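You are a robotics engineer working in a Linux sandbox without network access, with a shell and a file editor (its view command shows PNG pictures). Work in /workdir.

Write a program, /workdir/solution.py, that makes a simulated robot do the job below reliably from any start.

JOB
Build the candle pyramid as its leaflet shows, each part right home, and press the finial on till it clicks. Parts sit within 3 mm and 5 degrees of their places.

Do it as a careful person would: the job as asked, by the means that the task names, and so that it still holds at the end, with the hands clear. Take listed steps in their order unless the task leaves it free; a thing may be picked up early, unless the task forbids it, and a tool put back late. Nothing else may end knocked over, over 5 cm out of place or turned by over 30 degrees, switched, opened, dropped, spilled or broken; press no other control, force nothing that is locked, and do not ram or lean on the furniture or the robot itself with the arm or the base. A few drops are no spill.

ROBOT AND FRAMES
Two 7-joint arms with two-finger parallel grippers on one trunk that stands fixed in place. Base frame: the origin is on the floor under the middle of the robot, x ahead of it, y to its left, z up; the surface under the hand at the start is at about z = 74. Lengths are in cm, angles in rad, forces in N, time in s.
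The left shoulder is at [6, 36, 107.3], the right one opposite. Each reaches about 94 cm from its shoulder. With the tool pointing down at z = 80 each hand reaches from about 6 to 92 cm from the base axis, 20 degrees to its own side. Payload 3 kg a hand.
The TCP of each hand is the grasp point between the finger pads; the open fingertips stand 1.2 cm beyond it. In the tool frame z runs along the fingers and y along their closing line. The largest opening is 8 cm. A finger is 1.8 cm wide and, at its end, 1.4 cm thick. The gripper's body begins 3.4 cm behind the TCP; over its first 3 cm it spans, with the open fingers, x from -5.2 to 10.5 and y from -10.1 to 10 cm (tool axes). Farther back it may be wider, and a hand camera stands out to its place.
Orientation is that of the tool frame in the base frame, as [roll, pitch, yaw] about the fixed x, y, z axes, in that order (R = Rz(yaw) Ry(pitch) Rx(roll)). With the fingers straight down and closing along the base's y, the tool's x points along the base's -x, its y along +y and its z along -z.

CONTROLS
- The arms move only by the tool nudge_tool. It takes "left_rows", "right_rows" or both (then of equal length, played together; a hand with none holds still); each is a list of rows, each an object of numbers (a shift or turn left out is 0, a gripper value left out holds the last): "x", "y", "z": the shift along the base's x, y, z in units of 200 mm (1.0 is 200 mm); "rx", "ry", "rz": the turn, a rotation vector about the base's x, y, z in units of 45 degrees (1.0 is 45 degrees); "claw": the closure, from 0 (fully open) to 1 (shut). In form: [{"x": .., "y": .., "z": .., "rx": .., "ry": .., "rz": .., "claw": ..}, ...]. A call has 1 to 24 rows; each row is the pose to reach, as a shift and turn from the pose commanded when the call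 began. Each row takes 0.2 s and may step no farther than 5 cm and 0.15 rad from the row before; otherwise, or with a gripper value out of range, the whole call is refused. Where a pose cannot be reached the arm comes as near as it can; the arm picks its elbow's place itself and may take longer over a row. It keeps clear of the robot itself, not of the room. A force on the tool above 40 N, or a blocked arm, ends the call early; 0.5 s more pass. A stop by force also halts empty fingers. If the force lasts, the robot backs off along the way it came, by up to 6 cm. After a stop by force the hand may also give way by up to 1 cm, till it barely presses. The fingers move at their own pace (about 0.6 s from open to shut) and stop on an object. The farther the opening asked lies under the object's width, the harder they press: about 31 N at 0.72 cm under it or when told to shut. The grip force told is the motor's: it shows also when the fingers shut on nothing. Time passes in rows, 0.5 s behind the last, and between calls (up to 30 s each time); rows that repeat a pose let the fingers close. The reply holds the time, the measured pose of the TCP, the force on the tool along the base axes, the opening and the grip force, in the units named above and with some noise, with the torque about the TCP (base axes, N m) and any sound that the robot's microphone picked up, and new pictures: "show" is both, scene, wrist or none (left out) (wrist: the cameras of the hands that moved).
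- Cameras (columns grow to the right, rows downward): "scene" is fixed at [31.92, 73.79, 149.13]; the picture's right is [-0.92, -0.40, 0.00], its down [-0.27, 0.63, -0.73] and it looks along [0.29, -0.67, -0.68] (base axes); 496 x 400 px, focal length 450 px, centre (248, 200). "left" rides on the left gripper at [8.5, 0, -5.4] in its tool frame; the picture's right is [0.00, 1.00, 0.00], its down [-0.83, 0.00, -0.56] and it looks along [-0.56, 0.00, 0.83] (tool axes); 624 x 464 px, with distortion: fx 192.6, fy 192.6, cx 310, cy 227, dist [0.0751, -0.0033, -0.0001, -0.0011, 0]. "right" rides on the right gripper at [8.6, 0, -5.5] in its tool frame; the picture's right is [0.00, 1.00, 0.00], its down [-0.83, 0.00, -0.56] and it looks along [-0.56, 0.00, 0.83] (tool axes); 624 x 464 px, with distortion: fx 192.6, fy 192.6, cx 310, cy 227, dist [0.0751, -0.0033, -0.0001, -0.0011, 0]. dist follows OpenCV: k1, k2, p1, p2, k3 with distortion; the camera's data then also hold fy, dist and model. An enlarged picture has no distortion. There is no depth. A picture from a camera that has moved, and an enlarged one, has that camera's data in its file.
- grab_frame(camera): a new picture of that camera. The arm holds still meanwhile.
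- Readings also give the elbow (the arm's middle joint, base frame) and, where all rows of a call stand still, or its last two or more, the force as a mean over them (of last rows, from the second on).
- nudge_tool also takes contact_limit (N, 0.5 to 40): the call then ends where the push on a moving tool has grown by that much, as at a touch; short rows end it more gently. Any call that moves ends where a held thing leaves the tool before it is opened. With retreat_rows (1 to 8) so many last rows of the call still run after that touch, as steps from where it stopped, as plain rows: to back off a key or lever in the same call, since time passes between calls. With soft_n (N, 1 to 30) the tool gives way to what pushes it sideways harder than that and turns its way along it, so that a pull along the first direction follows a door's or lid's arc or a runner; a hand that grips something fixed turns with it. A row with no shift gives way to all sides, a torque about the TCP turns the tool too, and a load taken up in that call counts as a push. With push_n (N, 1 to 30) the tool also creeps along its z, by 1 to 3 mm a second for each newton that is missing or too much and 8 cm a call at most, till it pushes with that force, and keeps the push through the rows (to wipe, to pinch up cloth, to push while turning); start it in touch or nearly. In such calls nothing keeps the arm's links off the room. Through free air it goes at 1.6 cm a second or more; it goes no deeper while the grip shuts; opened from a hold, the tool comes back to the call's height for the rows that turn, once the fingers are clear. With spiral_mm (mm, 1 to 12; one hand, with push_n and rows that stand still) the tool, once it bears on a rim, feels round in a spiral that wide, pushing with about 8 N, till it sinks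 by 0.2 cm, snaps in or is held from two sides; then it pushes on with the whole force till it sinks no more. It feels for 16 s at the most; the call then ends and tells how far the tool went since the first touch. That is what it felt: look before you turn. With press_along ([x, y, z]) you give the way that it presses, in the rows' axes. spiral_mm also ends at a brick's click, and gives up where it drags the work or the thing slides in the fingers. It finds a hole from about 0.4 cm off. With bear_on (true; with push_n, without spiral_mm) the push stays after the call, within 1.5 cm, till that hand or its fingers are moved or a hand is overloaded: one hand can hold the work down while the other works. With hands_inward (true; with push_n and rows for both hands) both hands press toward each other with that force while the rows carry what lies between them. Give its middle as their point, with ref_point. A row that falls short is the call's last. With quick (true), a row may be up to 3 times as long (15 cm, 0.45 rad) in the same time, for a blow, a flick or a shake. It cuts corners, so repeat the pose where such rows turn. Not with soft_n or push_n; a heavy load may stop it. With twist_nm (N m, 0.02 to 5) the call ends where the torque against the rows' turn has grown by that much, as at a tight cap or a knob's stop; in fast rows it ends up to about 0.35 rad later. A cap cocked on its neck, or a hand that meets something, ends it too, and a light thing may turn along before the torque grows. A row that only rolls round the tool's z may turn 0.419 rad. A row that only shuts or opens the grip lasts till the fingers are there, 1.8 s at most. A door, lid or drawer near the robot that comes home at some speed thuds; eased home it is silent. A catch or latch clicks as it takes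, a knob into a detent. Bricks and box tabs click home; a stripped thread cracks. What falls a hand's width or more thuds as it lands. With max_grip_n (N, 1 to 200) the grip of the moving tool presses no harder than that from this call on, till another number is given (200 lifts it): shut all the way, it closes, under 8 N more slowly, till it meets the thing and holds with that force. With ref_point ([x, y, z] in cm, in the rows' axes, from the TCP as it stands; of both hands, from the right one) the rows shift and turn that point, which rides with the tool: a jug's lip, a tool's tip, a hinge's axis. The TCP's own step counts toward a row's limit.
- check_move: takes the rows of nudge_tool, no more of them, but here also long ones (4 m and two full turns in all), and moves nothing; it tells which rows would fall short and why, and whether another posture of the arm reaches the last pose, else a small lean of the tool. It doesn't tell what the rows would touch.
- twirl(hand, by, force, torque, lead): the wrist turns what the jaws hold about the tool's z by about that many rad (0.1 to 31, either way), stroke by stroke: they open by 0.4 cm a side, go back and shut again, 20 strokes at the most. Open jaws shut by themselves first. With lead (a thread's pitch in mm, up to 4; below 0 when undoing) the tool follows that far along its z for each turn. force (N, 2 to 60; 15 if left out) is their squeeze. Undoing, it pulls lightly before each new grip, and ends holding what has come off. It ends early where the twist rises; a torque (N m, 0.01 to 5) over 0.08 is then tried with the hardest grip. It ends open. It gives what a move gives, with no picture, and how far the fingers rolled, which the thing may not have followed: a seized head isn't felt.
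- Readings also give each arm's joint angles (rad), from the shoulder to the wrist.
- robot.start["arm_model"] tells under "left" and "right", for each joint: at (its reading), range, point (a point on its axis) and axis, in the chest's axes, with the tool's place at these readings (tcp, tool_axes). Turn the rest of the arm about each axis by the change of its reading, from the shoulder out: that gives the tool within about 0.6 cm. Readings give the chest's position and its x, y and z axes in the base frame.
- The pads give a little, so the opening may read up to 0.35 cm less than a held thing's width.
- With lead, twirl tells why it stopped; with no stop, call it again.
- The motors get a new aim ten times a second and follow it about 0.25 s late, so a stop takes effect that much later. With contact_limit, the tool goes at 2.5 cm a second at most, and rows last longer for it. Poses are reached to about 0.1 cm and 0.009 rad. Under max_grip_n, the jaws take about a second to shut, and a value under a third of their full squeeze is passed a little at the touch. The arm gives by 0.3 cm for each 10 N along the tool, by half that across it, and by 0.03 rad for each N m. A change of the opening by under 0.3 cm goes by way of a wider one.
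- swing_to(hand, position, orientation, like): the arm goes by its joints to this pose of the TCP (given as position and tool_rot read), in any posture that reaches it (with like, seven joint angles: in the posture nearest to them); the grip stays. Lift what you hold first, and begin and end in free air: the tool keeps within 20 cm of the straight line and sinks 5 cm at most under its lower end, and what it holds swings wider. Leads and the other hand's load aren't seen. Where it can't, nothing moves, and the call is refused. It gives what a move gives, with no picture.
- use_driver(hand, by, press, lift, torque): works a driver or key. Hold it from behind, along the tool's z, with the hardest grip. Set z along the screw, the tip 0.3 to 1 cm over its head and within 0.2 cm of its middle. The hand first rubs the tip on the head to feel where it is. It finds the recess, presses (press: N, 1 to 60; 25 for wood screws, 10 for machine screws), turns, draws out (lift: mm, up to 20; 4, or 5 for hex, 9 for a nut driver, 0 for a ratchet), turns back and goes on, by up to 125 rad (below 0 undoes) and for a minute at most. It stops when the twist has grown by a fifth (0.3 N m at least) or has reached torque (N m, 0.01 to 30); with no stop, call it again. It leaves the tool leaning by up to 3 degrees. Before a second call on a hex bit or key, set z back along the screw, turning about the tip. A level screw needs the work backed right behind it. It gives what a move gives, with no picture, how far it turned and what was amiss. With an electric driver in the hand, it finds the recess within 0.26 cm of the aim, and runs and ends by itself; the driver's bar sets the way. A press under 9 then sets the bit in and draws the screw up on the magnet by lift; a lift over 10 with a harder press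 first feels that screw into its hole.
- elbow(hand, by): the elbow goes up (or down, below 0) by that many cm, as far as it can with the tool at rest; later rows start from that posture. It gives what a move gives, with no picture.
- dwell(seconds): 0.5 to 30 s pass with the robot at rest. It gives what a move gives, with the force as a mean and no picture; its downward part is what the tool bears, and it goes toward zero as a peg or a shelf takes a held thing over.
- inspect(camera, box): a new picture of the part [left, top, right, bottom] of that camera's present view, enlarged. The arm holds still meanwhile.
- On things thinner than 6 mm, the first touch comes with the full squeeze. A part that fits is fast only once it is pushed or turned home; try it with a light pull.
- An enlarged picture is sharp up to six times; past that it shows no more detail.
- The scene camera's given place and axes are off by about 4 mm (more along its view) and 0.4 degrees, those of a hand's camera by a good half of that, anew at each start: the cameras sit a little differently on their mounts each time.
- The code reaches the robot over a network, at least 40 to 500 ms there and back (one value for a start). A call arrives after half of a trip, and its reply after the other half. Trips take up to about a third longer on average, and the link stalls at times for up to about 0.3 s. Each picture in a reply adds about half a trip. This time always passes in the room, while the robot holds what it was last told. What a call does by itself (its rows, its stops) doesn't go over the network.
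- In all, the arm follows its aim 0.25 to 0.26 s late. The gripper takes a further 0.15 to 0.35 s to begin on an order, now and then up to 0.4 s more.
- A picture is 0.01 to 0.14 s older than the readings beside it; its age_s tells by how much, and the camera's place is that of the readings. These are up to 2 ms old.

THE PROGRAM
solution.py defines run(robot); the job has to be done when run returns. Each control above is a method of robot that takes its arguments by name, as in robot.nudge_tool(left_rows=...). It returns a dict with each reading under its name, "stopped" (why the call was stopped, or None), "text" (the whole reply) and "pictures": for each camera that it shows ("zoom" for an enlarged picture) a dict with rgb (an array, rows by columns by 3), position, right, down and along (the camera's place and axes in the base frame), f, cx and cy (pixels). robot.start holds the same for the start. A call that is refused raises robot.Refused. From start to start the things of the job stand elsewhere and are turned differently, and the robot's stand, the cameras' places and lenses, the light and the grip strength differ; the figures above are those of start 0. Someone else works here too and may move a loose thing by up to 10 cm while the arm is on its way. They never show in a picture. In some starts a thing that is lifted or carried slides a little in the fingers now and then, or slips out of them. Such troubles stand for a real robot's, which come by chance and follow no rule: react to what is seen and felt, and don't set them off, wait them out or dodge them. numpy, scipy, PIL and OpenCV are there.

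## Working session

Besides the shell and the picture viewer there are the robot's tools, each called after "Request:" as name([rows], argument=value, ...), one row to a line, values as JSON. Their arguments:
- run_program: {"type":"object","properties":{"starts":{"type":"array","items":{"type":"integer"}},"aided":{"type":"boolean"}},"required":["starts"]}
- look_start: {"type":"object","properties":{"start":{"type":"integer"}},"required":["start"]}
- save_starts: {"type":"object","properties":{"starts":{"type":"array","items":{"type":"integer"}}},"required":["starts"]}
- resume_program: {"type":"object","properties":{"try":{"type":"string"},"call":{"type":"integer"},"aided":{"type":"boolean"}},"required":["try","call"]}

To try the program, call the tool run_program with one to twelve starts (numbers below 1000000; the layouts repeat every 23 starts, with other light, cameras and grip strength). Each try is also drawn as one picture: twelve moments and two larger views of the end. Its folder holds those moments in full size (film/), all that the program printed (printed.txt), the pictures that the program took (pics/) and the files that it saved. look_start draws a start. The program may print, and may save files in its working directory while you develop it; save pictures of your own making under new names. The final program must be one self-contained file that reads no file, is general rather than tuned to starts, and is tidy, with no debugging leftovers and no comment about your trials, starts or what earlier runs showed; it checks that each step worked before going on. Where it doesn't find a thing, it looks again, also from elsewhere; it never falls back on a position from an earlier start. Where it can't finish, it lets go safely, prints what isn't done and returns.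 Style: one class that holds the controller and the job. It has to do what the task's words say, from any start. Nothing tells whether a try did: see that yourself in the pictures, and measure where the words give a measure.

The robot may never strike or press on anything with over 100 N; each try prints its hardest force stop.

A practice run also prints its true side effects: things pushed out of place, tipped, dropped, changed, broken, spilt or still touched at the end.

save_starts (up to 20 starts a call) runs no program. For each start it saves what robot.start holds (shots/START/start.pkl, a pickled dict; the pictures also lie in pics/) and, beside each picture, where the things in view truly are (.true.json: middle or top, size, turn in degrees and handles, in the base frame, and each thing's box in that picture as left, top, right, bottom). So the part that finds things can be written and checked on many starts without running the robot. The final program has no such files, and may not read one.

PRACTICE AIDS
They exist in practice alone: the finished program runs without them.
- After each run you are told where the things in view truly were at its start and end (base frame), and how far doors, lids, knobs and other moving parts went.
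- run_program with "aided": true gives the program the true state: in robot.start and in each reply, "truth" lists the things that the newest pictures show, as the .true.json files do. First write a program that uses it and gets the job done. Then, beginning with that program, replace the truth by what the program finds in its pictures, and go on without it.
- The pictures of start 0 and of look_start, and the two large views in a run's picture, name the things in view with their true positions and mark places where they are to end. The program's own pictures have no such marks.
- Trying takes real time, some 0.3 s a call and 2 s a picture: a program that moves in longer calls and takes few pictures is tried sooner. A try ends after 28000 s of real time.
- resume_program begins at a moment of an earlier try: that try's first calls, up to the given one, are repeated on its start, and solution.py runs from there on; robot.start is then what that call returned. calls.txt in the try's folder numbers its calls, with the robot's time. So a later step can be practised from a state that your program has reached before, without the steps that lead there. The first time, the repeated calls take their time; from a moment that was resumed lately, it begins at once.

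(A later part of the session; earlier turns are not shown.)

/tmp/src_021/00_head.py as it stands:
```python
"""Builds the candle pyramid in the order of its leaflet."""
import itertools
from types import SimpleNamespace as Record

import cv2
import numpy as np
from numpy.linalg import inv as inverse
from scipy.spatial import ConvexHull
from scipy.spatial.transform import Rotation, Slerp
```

```bash
cd /workdir && ls && wc -l src/*.py
```

```text
dev
old
pics
runs
shots
solution.py
src
start0
    11 src/00_head.py
   249 src/10_geometry.py
   120 src/20_parts.py
    31 src/25_maps.py
   132 src/30_edges.py
   318 src/40_search.py
   143 src/50_arms.py
   227 src/60_plans.py
   253 src/80_builder.py
   193 src/82_survey.py
   171 src/84_moves.py
   269 src/86_job.py
  2117 total
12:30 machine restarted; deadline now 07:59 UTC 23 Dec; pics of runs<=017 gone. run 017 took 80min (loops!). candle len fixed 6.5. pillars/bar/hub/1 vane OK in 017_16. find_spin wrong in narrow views
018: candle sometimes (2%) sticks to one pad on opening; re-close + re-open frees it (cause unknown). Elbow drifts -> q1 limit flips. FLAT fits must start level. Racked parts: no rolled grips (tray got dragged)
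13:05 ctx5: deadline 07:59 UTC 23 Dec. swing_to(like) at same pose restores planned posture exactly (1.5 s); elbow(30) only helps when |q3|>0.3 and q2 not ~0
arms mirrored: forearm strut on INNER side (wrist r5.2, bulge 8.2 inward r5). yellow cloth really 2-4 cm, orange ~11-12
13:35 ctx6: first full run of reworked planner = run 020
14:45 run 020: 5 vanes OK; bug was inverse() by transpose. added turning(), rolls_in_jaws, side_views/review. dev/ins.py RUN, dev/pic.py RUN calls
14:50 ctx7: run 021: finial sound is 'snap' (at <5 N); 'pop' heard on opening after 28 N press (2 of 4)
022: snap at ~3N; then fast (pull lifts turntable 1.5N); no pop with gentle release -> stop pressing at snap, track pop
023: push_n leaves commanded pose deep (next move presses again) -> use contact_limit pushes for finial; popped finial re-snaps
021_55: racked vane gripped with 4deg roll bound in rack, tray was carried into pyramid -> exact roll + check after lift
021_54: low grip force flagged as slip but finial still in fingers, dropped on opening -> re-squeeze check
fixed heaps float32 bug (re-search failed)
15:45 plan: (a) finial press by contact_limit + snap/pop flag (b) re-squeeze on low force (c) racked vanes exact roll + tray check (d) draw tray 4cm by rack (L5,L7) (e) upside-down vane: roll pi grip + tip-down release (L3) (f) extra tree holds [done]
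```

```bash
cd /workdir && cat src/00_head.py src/10_geometry.py src/20_parts.py
```

```text
"""Builds the candle pyramid in the order of its leaflet."""
import itertools
import re
from types import SimpleNamespace as Record

import cv2
import numpy as np
from numpy.linalg import inv as inverse
from scipy.spatial import ConvexHull
from scipy.spatial.transform import Rotation, Slerp

# ---------------------------------------------------------------- poses and solids (cm, rad)
UP = np.array([0.0, 0.0, 1.0])


def pose(position=(0, 0, 0), turn=(0, 0, 0)):
    """4x4 pose from a position and a rotation vector."""
    result = np.eye(4)
    result[:3, :3] = cv2.Rodrigues(np.array(turn, float))[0]
    result[:3, 3] = position
    return result


def spin(angle):
    return pose(turn=(0, 0, angle))


def moved(place, points):
    return points @ place[:3, :3].T + place[:3, 3]


def turn_of(place):
    return Rotation.from_matrix(place[..., :3, :3]).as_rotvec()


def shifted(place, shift=(0, 0, 0), turn=(0, 0, 0)):
    """The pose shifted, and turned about its own origin, along the outer axes."""
    result = pose(turn=turn) @ place
    result[:3, 3] = place[:3, 3] + shift
    return result


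def raised(place, height):
    return shifted(place, height * UP)


def length(vectors):
    return np.sqrt(np.square(vectors).sum(-1))


def unit(vectors):
    vectors = np.asarray(vectors, float)
    return vectors / np.maximum(length(vectors), 1e-9)[..., None]


def angle_between(a, b):
    return np.arccos(np.clip((unit(a) * unit(b)).sum(-1), -1, 1))


def turn_between(a, b):
    """The angles by which two poses, or two stacks of poses, are turned against each other."""
    return np.arccos(np.clip(((a[..., :3, :3] * b[..., :3, :3]).sum((-2, -1)) - 1) / 2, -1, 1))


def wrapped(angle, period=2 * np.pi):
    return (angle + period / 2) % period - period / 2


def heading(place):
    return np.arctan2(place[1, 0], place[0, 0])


def levelled(place, direction=UP):
    """The pose turned by the least amount that lays its z axis along the direction."""
    axis = place[:3, 2]
    return shifted(place, turn=unit(np.cross(axis, direction)) * angle_between(axis, direction))


def polar(radius, angles, height=0.0):
    return np.stack(np.broadcast_arrays(radius * np.cos(angles), radius * np.sin(angles), height), -1)


def circle(radius, corners=24):
    return polar(radius, np.arange(corners) * 2 * np.pi / corners)[:, :2]


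def rectangle(x0, x1, y0, y1):
    return [(x0, y0), (x1, y0), (x1, y1), (x0, y1)]


def fractions(span, step):
    count = max(1, int(span / step + 0.537))
    return (np.arange(count) + 0.5) / count


def distance_table(outline):
    """Signed distance to a polygon on a grid, as (table, origin, cell)."""
    cell = max(0.04, np.ptp(outline, axis=0).max() / 160)
    origin = outline.min(0) - 1.5
    shape = ((outline.max(0) + 1.5 - origin) / cell).astype(int) + 1
    grid = origin + cell * np.moveaxis(np.indices(shape), 0, -1)
    nearest, inside = np.full(shape, np.inf), np.zeros(shape, bool)
    for a, b in zip(outline, np.roll(outline, -1, 0)):
        side, offset = b - a, grid - a
        along = np.clip(offset @ side / max(side @ side, 1e-12), 0, 1)
        nearest = np.minimum(nearest, length(offset - along[..., None] * side))
        left = side[0] * offset[..., 1] - side[1] * offset[..., 0] > 0
        inside ^= ((a[1] <= grid[..., 1]) != (b[1] <= grid[..., 1])) & (left == (side[1] > 0))
    return np.where(inside, -nearest, nearest).astype(np.float32), origin, cell


def make_solid(edges, faces, outline, low, high, lathed, material, place, hollow):
    """edges: rows of point, tangent, two face normals and crease (1 convex, -1 concave, 0 smooth)."""
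    def stacked(groups):
        return np.concatenate([np.stack(np.broadcast_arrays(*group), -2).reshape(-1, len(group), 3)
                               for group in groups]) @ place[:3, :3].T

    crease = np.concatenate([np.full(np.prod(np.broadcast(*e[:4]).shape) // 3, e[4]) for e in edges])
    edges, faces = stacked([e[:4] for e in edges]), stacked(faces)
    edges[:, 0] += place[:3, 3]
    faces[:, 0] += place[:3, 3]
    return Record(edges=edges, crease=crease, faces=faces, outline=outline, table=None, low=np.array(low),
                  high=np.array(high), lathed=lathed, material=material, local=inverse(place), hollow=hollow,
                  corners=edges[ConvexHull(edges[:, 0]).vertices, 0])


def crease_of(side, following):
    if angle_between(side, following) < 0.45:
        return 0
    return 1 if side[0] * following[1] - side[1] * following[0] > 0 else -1


def lathe(material, profile, place=np.eye(4), step=0.2):
    """Solid of revolution about z; the profile runs in (radius, height) from the underside to the top."""
    profile = np.array(profile, float)
    sides = unit(np.diff(profile, axis=0))
    edges, faces = [], []
    for i, (a, b) in enumerate(zip(profile, profile[1:])):
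        out, rise = sides[i][1], -sides[i][0]
        if i > 0 and a[0] > 0.05:
            ring = 2 * np.pi * fractions(max(6.3 * a[0], 20 * step), step)
            edges.append((polar(a[0], ring, a[1]), polar(1, ring + np.pi / 2), polar(out, ring, rise),
                          polar(sides[i - 1][1], ring, -sides[i - 1][0]), crease_of(sides[i - 1], sides[i])))
        if abs(out) > 0.1:
            ring, half = 2 * np.pi * fractions(48, 1), np.pi / 48
            line = a + fractions(length(b - a), step)[:, None] * (b - a)
            edges.append((polar(line[:, :1], ring, line[:, 1:]), polar(sides[i][0], ring, sides[i][1]),
                          polar(out, ring - half, rise), polar(out, ring + half, rise), 0))
        for radius, height in a + fractions(length(b - a), 1.6 * step)[:, None] * (b - a):
            ring = 2 * np.pi * fractions(6.3 * radius, 1.6 * step)
            faces.append((polar(radius, ring, height), polar(out, ring, rise)))
    radius, heights = profile[:, 0].max(), profile[:, 1]
    outline = np.vstack([profile, profile[::-1] * [-1, 1]])
    return make_solid(edges, faces, outline, (-radius, -radius, heights.min()), (radius, radius, heights.max()),
                      True, material, place, False)


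def prism(material, outline, bottom, top, place=np.eye(4), step=0.2, hollow=False):
    """A counter-clockwise outline drawn out along z; a hollow one only adds the rims of a hole."""
    outline = np.array(outline, float)
    corners = np.c_[outline, np.zeros(len(outline))]
    sides = np.roll(corners, -1, 0) - corners
    normals = np.cross(unit(sides), UP) * (-1 if hollow else 1)
    heights = (bottom + fractions(top - bottom, step) * (top - bottom))[:, None] * UP
    edges, faces = [], []
    for i, (corner, side, normal) in enumerate(zip(corners, sides, normals)):
        line = corner + fractions(length(side), step)[:, None] * side
        edges += [(line + top * UP, unit(side), normal, UP, 1), (line + bottom * UP, unit(side), normal, -UP, 1)]
        if not hollow:
            edges.append((corner + heights, UP, normal, normals[i - 1], crease_of(sides[i - 1], side)))
            faces.append((line[::2, None] + heights[::2], normal))
    low, high = outline.min(0), outline.max(0)
    grid = np.array(list(itertools.product(*(a + fractions(b - a, 1.6 * step) * (b - a) for a, b in zip(low, high)))))
    grid = grid[[cv2.pointPolygonTest(outline.astype(np.float32), tuple(p), False) > 0 for p in grid]]
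    faces += [(np.c_[grid, np.full(len(grid), z)], way * UP) for z, way in ((top, 1), (bottom, -1))]
    return make_solid(edges, faces, outline, (*low, bottom), (*high, top), False, material, place, hollow)


def block(material, x, y, z, place=np.eye(4), step=0.2):
    return prism(material, rectangle(*x, *y), *z, place, step)


def solid_distance(solid, points):
    """Signed distance of points, given in the solid's own axes."""
    if solid.table is None:
        solid.table = distance_table(solid.outline)
    table, origin, cell = solid.table
    x, y, z = points[..., 0], points[..., 1], points[..., 2]
    u, v = (np.hypot(x, y), z) if solid.lathed else (x, y)
    u, v = (u - origin[0]) / cell + 0.5, (v - origin[1]) / cell + 0.5
    i, j = np.clip(u, 0, table.shape[0] - 1), np.clip(v, 0, table.shape[1] - 1)
    flat = table[i.astype(int), j.astype(int)] + cell * np.maximum(np.abs(u - i), np.abs(v - j))
    if solid.lathed:
        return flat
    axial = np.maximum(solid.low[2] - z, z - solid.high[2])
    return np.where((flat > 0) & (axial > 0), np.hypot(flat, axial), np.maximum(flat, axial))


def shape_distance(shape, points):
    return np.min([solid_distance(s, moved(s.local, points)) for s in shape.solids], 0)


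def make_shape(*solids):
    """Unites solids, leaving out the edges and faces that lie within another of them."""
    shape = Record(solids=[s for s in solids if not s.hollow])
    holes = [s for s in solids if s.hollow]

    def outside(others, points):
        return np.all([np.ones(len(points), bool)] + [solid_distance(o, moved(o.local, points)) > 0 for o in others], 0)

    def rest(solid):
        return [] if solid.hollow else [o for o in shape.solids if o is not solid]

    kept = np.concatenate([outside(rest(s), s.edges[:, 0] - 0.06 * unit(s.edges[:, 2] + s.edges[:, 3])) for s in solids])
    shape.edges = np.concatenate([s.edges for s in solids])[kept]
    shape.crease = np.concatenate([s.crease for s in solids])[kept]
    kept = np.concatenate([outside(rest(s), s.faces[:, 0] + 0.05 * s.faces[:, 1])
                           & outside(holes, s.faces[:, 0] - 0.05 * s.faces[:, 1]) for s in shape.solids])
    shape.faces = np.concatenate([s.faces for s in shape.solids])[kept]
    shape.materials = np.concatenate([np.full(len(s.faces), s.material) for s in shape.solids])[kept]
    points = shape.edges[:, 0]
    shape.hull = points[ConvexHull(points).vertices]
    shape.middle = (points.min(0) + points.max(0)) / 2
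    shape.radius = length(points - shape.middle).max()
    return shape


def hidden(points, eye, bodies):
    """Which points one of the bodies, each a (shape, pose), hides from the eye."""
    result = np.zeros(len(points), bool)
    rays = eye - points
    reach = length(rays)
    rays = rays / reach[:, None]
    for shape, place in bodies:
        offset = moved(place, shape.middle) - points
        along = np.clip((offset * rays).sum(1), 0, reach)
        passing = np.flatnonzero((length(offset - along[:, None] * rays) < shape.radius) & ~result)
        for solid in shape.solids if len(passing) else ():
            local = solid.local @ inverse(place)
            start, way = moved(local, points[passing]), rays[passing] @ local[:3, :3].T + 1e-9
            ends = np.stack([(solid.low - start) / way, (solid.high - start) / way])
            enter, leave = np.maximum(ends.min(0).max(1), 0.05), np.minimum(ends.max(0).min(1), reach[passing] - 2.5)
            hit = np.flatnonzero(enter < leave)
            if len(hit):
                steps = enter[hit, None] + (leave - enter)[hit, None] * fractions(14, 1)
                depth = solid_distance(solid, start[hit, None] + steps[..., None] * way[hit, None]).min(1)
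                result[passing[hit[depth < -0.035]]] = True
    return result


def outline_points(shape, place, eye, others=(), most=500):
    """Indices of the edge samples that show as lines from the eye."""
    sight = moved(inverse(place), eye) - shape.edges[:, 0]
    a, b = ((sight * shape.edges[:, k]).sum(1) > 0 for k in (2, 3))
    index = np.flatnonzero(np.where(a & b, shape.crease != 0, (a ^ b) & (shape.crease >= 0)))
    if len(index) > most:
        index = index[np.linspace(0, len(index) - 1, most).astype(int)]
    return index[~hidden(moved(place, shape.edges[index, 0]), eye, [(shape, place), *others])]


# ---------------------------------------------------------------- the things of the job
PALE, OAK, WALNUT, CHERRY, RED, FIR, BRASS, WHITE, FELT, TABLE, PAPER, STEEL = range(12)
ACROSS_X = pose(turn=np.full(3, 2 * np.pi / 3 / np.sqrt(3)))    # draws a (y, z) outline out along x
ACROSS_Y = pose(turn=(np.pi / 2, 0, 0))                         # draws an (x, z) outline out along y
BASE_TOP, DISC_TOP, SHAFT_TOP, HUB_TOP, TRAY_TOP = 2.19, 0.77, 14.08, 1.8, 0.9
CUPS = [(x, y, BASE_TOP) for x in (-5.53, 5.53) for y in (-6.59, 6.59)]
PEGS = [spin(k * 2 * np.pi / 3) @ pose((4, 0, DISC_TOP)) for k in range(3)]
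SOCKETS = [spin(k * np.pi / 3) @ pose((2, 0, HUB_TOP)) for k in range(6)]
SQUARE = np.array(rectangle(-0.36, 0.36, -0.36, 0.36))


def turned(material, *profile, place=np.eye(4), step=0.2):
    """A lathed solid with flat ends, from its profile as radius, height, radius, height, ..."""
    corners = np.reshape(profile, (-1, 2))
    return lathe(material, np.vstack([corners[0] * (0, 1), corners, corners[-1] * (0, 1)]), place, step)


def bore(radius, bottom, top, x=0.0):
    return prism(WALNUT, circle(radius, 12), bottom, top, pose((x, 0, 0)), hollow=True)


def base_shape():
    angles = np.arange(96) * np.pi / 48
    rim = polar(10.3 + 0.55 * np.abs(np.cos(8 * angles)), angles)[:, :2]
    cups = [turned(BRASS, 1.48, 0, 1.48, .17, .93, .17, .93, 1.45, .98, 1.45, .98, 1.6, .725, 1.6, .725, .2,
                   place=pose(cup)) for cup in CUPS]
    return make_shape(prism(WALNUT, rim, 0, .72, step=.35), turned(WALNUT, 10.3, .7, 10.3, BASE_TOP, step=.35), *cups,
                      turned(BRASS, 1.2, 0, 1.2, .19, .39, .19, .39, 2.88, .29, 2.98, place=pose((0, 0, BASE_TOP))),
                      bore(.52, .8, BASE_TOP, -7.8), bore(.52, .8, BASE_TOP, 7.8))


def turntable_shape():
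    return make_shape(turned(PALE, 5.79, 0, 5.79, DISC_TOP, step=.25),
                      turned(PALE, 1.29, DISC_TOP, 1.1, 1.12, 1.1, 3.39, .6, 4, .6, SHAFT_TOP),
                      turned(BRASS, .328, SHAFT_TOP, .328, 16.89, .25, 16.97), bore(.43, 0, 3),
                      *[turned(PALE, .3, 0, .3, 1.04, .22, 1.12, place=peg) for peg in PEGS])


def pillar_shape():
    half = np.reshape([.38, 0, .484, .12, .484, 1.34, .885, 1.34, .885, 2.15, .57, 2.43, .85, 2.79, .6, 3.25, .85, 5,
                       .896, 6.845], (-1, 2))
    return make_shape(turned(CHERRY, *half, *(half[-2::-1] * (1, -1) + (0, 13.69))))


def bar_shape():
    end, middle = polar(1.6, np.linspace(-2.29, 2.29, 17)) + (7.81, 0, 0), polar(1.8, np.linspace(.73, 2.41, 8))
    half = np.vstack([end, middle])[:, :2]
    return make_shape(prism(WALNUT, np.vstack([half, -half]), 0, 1.38),
                      bore(.553, 0, 1.38, -7.81), bore(.7, 0, 1.38), bore(.553, 0, 1.38, 7.81))


def vane_shape():
    half = np.reshape([3.2, .55, 7.37, 2, 8.4, 2.18, 9.05, 2.01, 9.66, 1.69, 10.24, .98], (-1, 2))
    blade = np.vstack([half * (1, -1), (10.47, 0), half[::-1]])
    return make_shape(block(PALE, (-.54, 3.27), (-.58, .58), (0, 1.15), step=.15),
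                      block(PALE, (-.33, .33), (-.33, .33), (-1.29, .05), step=.12),
                      prism(PALE, blade, -.115, .115, pose((0, 0, .57), (np.pi / 6, 0, 0))))


def tray_shape(*racks):
    return make_shape(block(FELT, (-16, 16), (-12.5, 12.5), (0, TRAY_TOP), step=.45),
                      *[block(OAK, x, y, (TRAY_TOP - .05, top), step=.3) for x, y, top in racks])


def make_kind(name, shape, period, mark, material, rests=(), count=1):
    """period: the turn about z after which it looks the same (0 if round); mark: a point within its main
    material; rests: the (roll, pitch) in degrees in which it can lie, apart from upright."""
    rests = [pose(turn=Rotation.from_euler('xy', rest, degrees=True).as_rotvec()) for rest in [(0, 0), *rests]]
    return Record(name=name, shape=shape, period=period, mark=np.array(mark, float), material=material, rests=rests,
                  count=count, key=None, tray=None, slots=[], carrier=None)


def detail(shape, inside):
    """The part of a shape whose points pass a test."""
    edges, faces = inside(shape.edges[:, 0]), inside(shape.faces[:, 0])
    return Record(edges=shape.edges[edges], crease=shape.crease[edges], faces=shape.faces[faces],
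                  materials=shape.materials[faces], middle=shape.middle, radius=shape.radius)


BASE = make_kind('base', base_shape(), np.pi, (0, 8, BASE_TOP), WALNUT)
TURNTABLE = make_kind('turntable', turntable_shape(), 2 * np.pi / 3, (-3, 0, DISC_TOP), PALE, [(0, 108)])
TREE = make_kind('fir tree', make_shape(
    turned(PALE, 1.1, 0, 1.1, 1.58), bore(.35, 0, 1),
    turned(FIR, 1.49, 1.58, .7, 2.88, 1.195, 2.88, .5, 4.18, .84, 4.18, .04, 5.99)), 0, (0, 0, 2.6), FIR,
    [(0, 103)])
TOADSTOOL = make_kind('toadstool', make_shape(
    turned(WHITE, 1.1, 0, 1.1, 1.42, .95, 1.45, .72, 3.08), bore(.35, 0, 1),
    turned(RED, 1.445, 3.08, 1.39, 3.56, 1.14, 4.05, .85, 4.3, .45, 4.5)), 0, (0, 0, 3.6), RED, [(0, 84)])
ACORN = make_kind('acorn', make_shape(
    turned(WALNUT, 1.1, 0, 1.1, 1.38, .72, 1.4, 1.38, 2.16, 1.37, 2.82), bore(.35, 0, 1),
    turned(CHERRY, 1.22, 2.82, 1.23, 3.89, .785, 4.56, .1, 5.25)), 0, (0, 0, 3.7), CHERRY, [(0, 91)])
CANDLE = make_kind('candle', make_shape(turned(RED, .6, 0, .694, .09, .694, 5.75, .15, 6.5)), 0, (0, 0, 3), RED,
                   [(0, 90)], 4)
PILLAR = make_kind('pillar', pillar_shape(), 0, (0, 0, 6.85), CHERRY, [(0, 90)], 2)
BAR = make_kind('bridge bar', bar_shape(), np.pi, (3.5, 0, .7), WALNUT, [(90, 0)])
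HUB = make_kind('hub', make_shape(
    turned(CHERRY, 2.895, 0, 2.895, HUB_TOP), bore(.374, 0, HUB_TOP),
    *[prism(CHERRY, SQUARE, -1.4, 0, socket, .12, hollow=True) for socket in SOCKETS]), np.pi / 3, (0, 0, .9), CHERRY,
    [(0, 90)])
VANE = make_kind('vane', vane_shape(), 2 * np.pi, (7.6, 0, .57), PALE, [(-37, 8), (-80, -6), (155, 4), (102, -6)], 6)
FINIAL = make_kind('finial', make_shape(
    turned(WALNUT, 1.1, 0, 1.09, .43, .8, .7, 1.11, 1.5, 1.08, 2.41, .68, 2.88, .18, 3.41), bore(.39, 0, 1)), 0,
    (0, 0, 1.7), WALNUT, [(0, 90)])
CANDLE_TRAY = make_kind('candle tray', tray_shape(((10.5, 13.5), (-11, 11), 2.4), ((-3, 7.5), (-9.5, -6.5), 2.4)),
                        2 * np.pi, (0, 0, TRAY_TOP), FELT)
VANE_TRAY = make_kind('vane tray', tray_shape(((-15, 15), (8.8, 11.2), 2.72)), 2 * np.pi, (0, 0, TRAY_TOP), FELT)
LEAFLET = make_kind('leaflet', make_shape(
    prism(PAPER, [(0, 0), (19.8, 0), (12.5, 27.3), (-.2, .5)], -21, 21, ACROSS_Y, .6)), 2 * np.pi, (1, 0, 4), PAPER)

# What tells how a thing is turned, and where the racks hold parts.
TURNTABLE.key = detail(TURNTABLE.shape, lambda p: (np.abs(length(p[:, :2]) - 4) < .4) & (p[:, 2] > DISC_TOP / 2))
HUB.key = detail(HUB.shape, lambda p: (np.abs(length(p[:, :2]) - 2) < .6) & (p[:, 2] > HUB_TOP / 2))
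for tray in CANDLE_TRAY, VANE_TRAY:
    tray.key = detail(tray.shape, lambda p: p[:, 2] > TRAY_TOP + .3)
CANDLE.tray, CANDLE.slots = CANDLE_TRAY, [pose((12, 5.5 * k - 8.25, TRAY_TOP)) for k in range(4)]
PILLAR.tray, PILLAR.slots = CANDLE_TRAY, [pose((x, -8, 1.05)) for x in (-.45, 5.55)]
VANE.tray = VANE_TRAY
VANE.slots = [pose((5.2 * k - 13, 10, 2.74), (0, 0, -np.pi / 2)) @ pose(turn=(0, .05, 0)) for k in range(6)]
```

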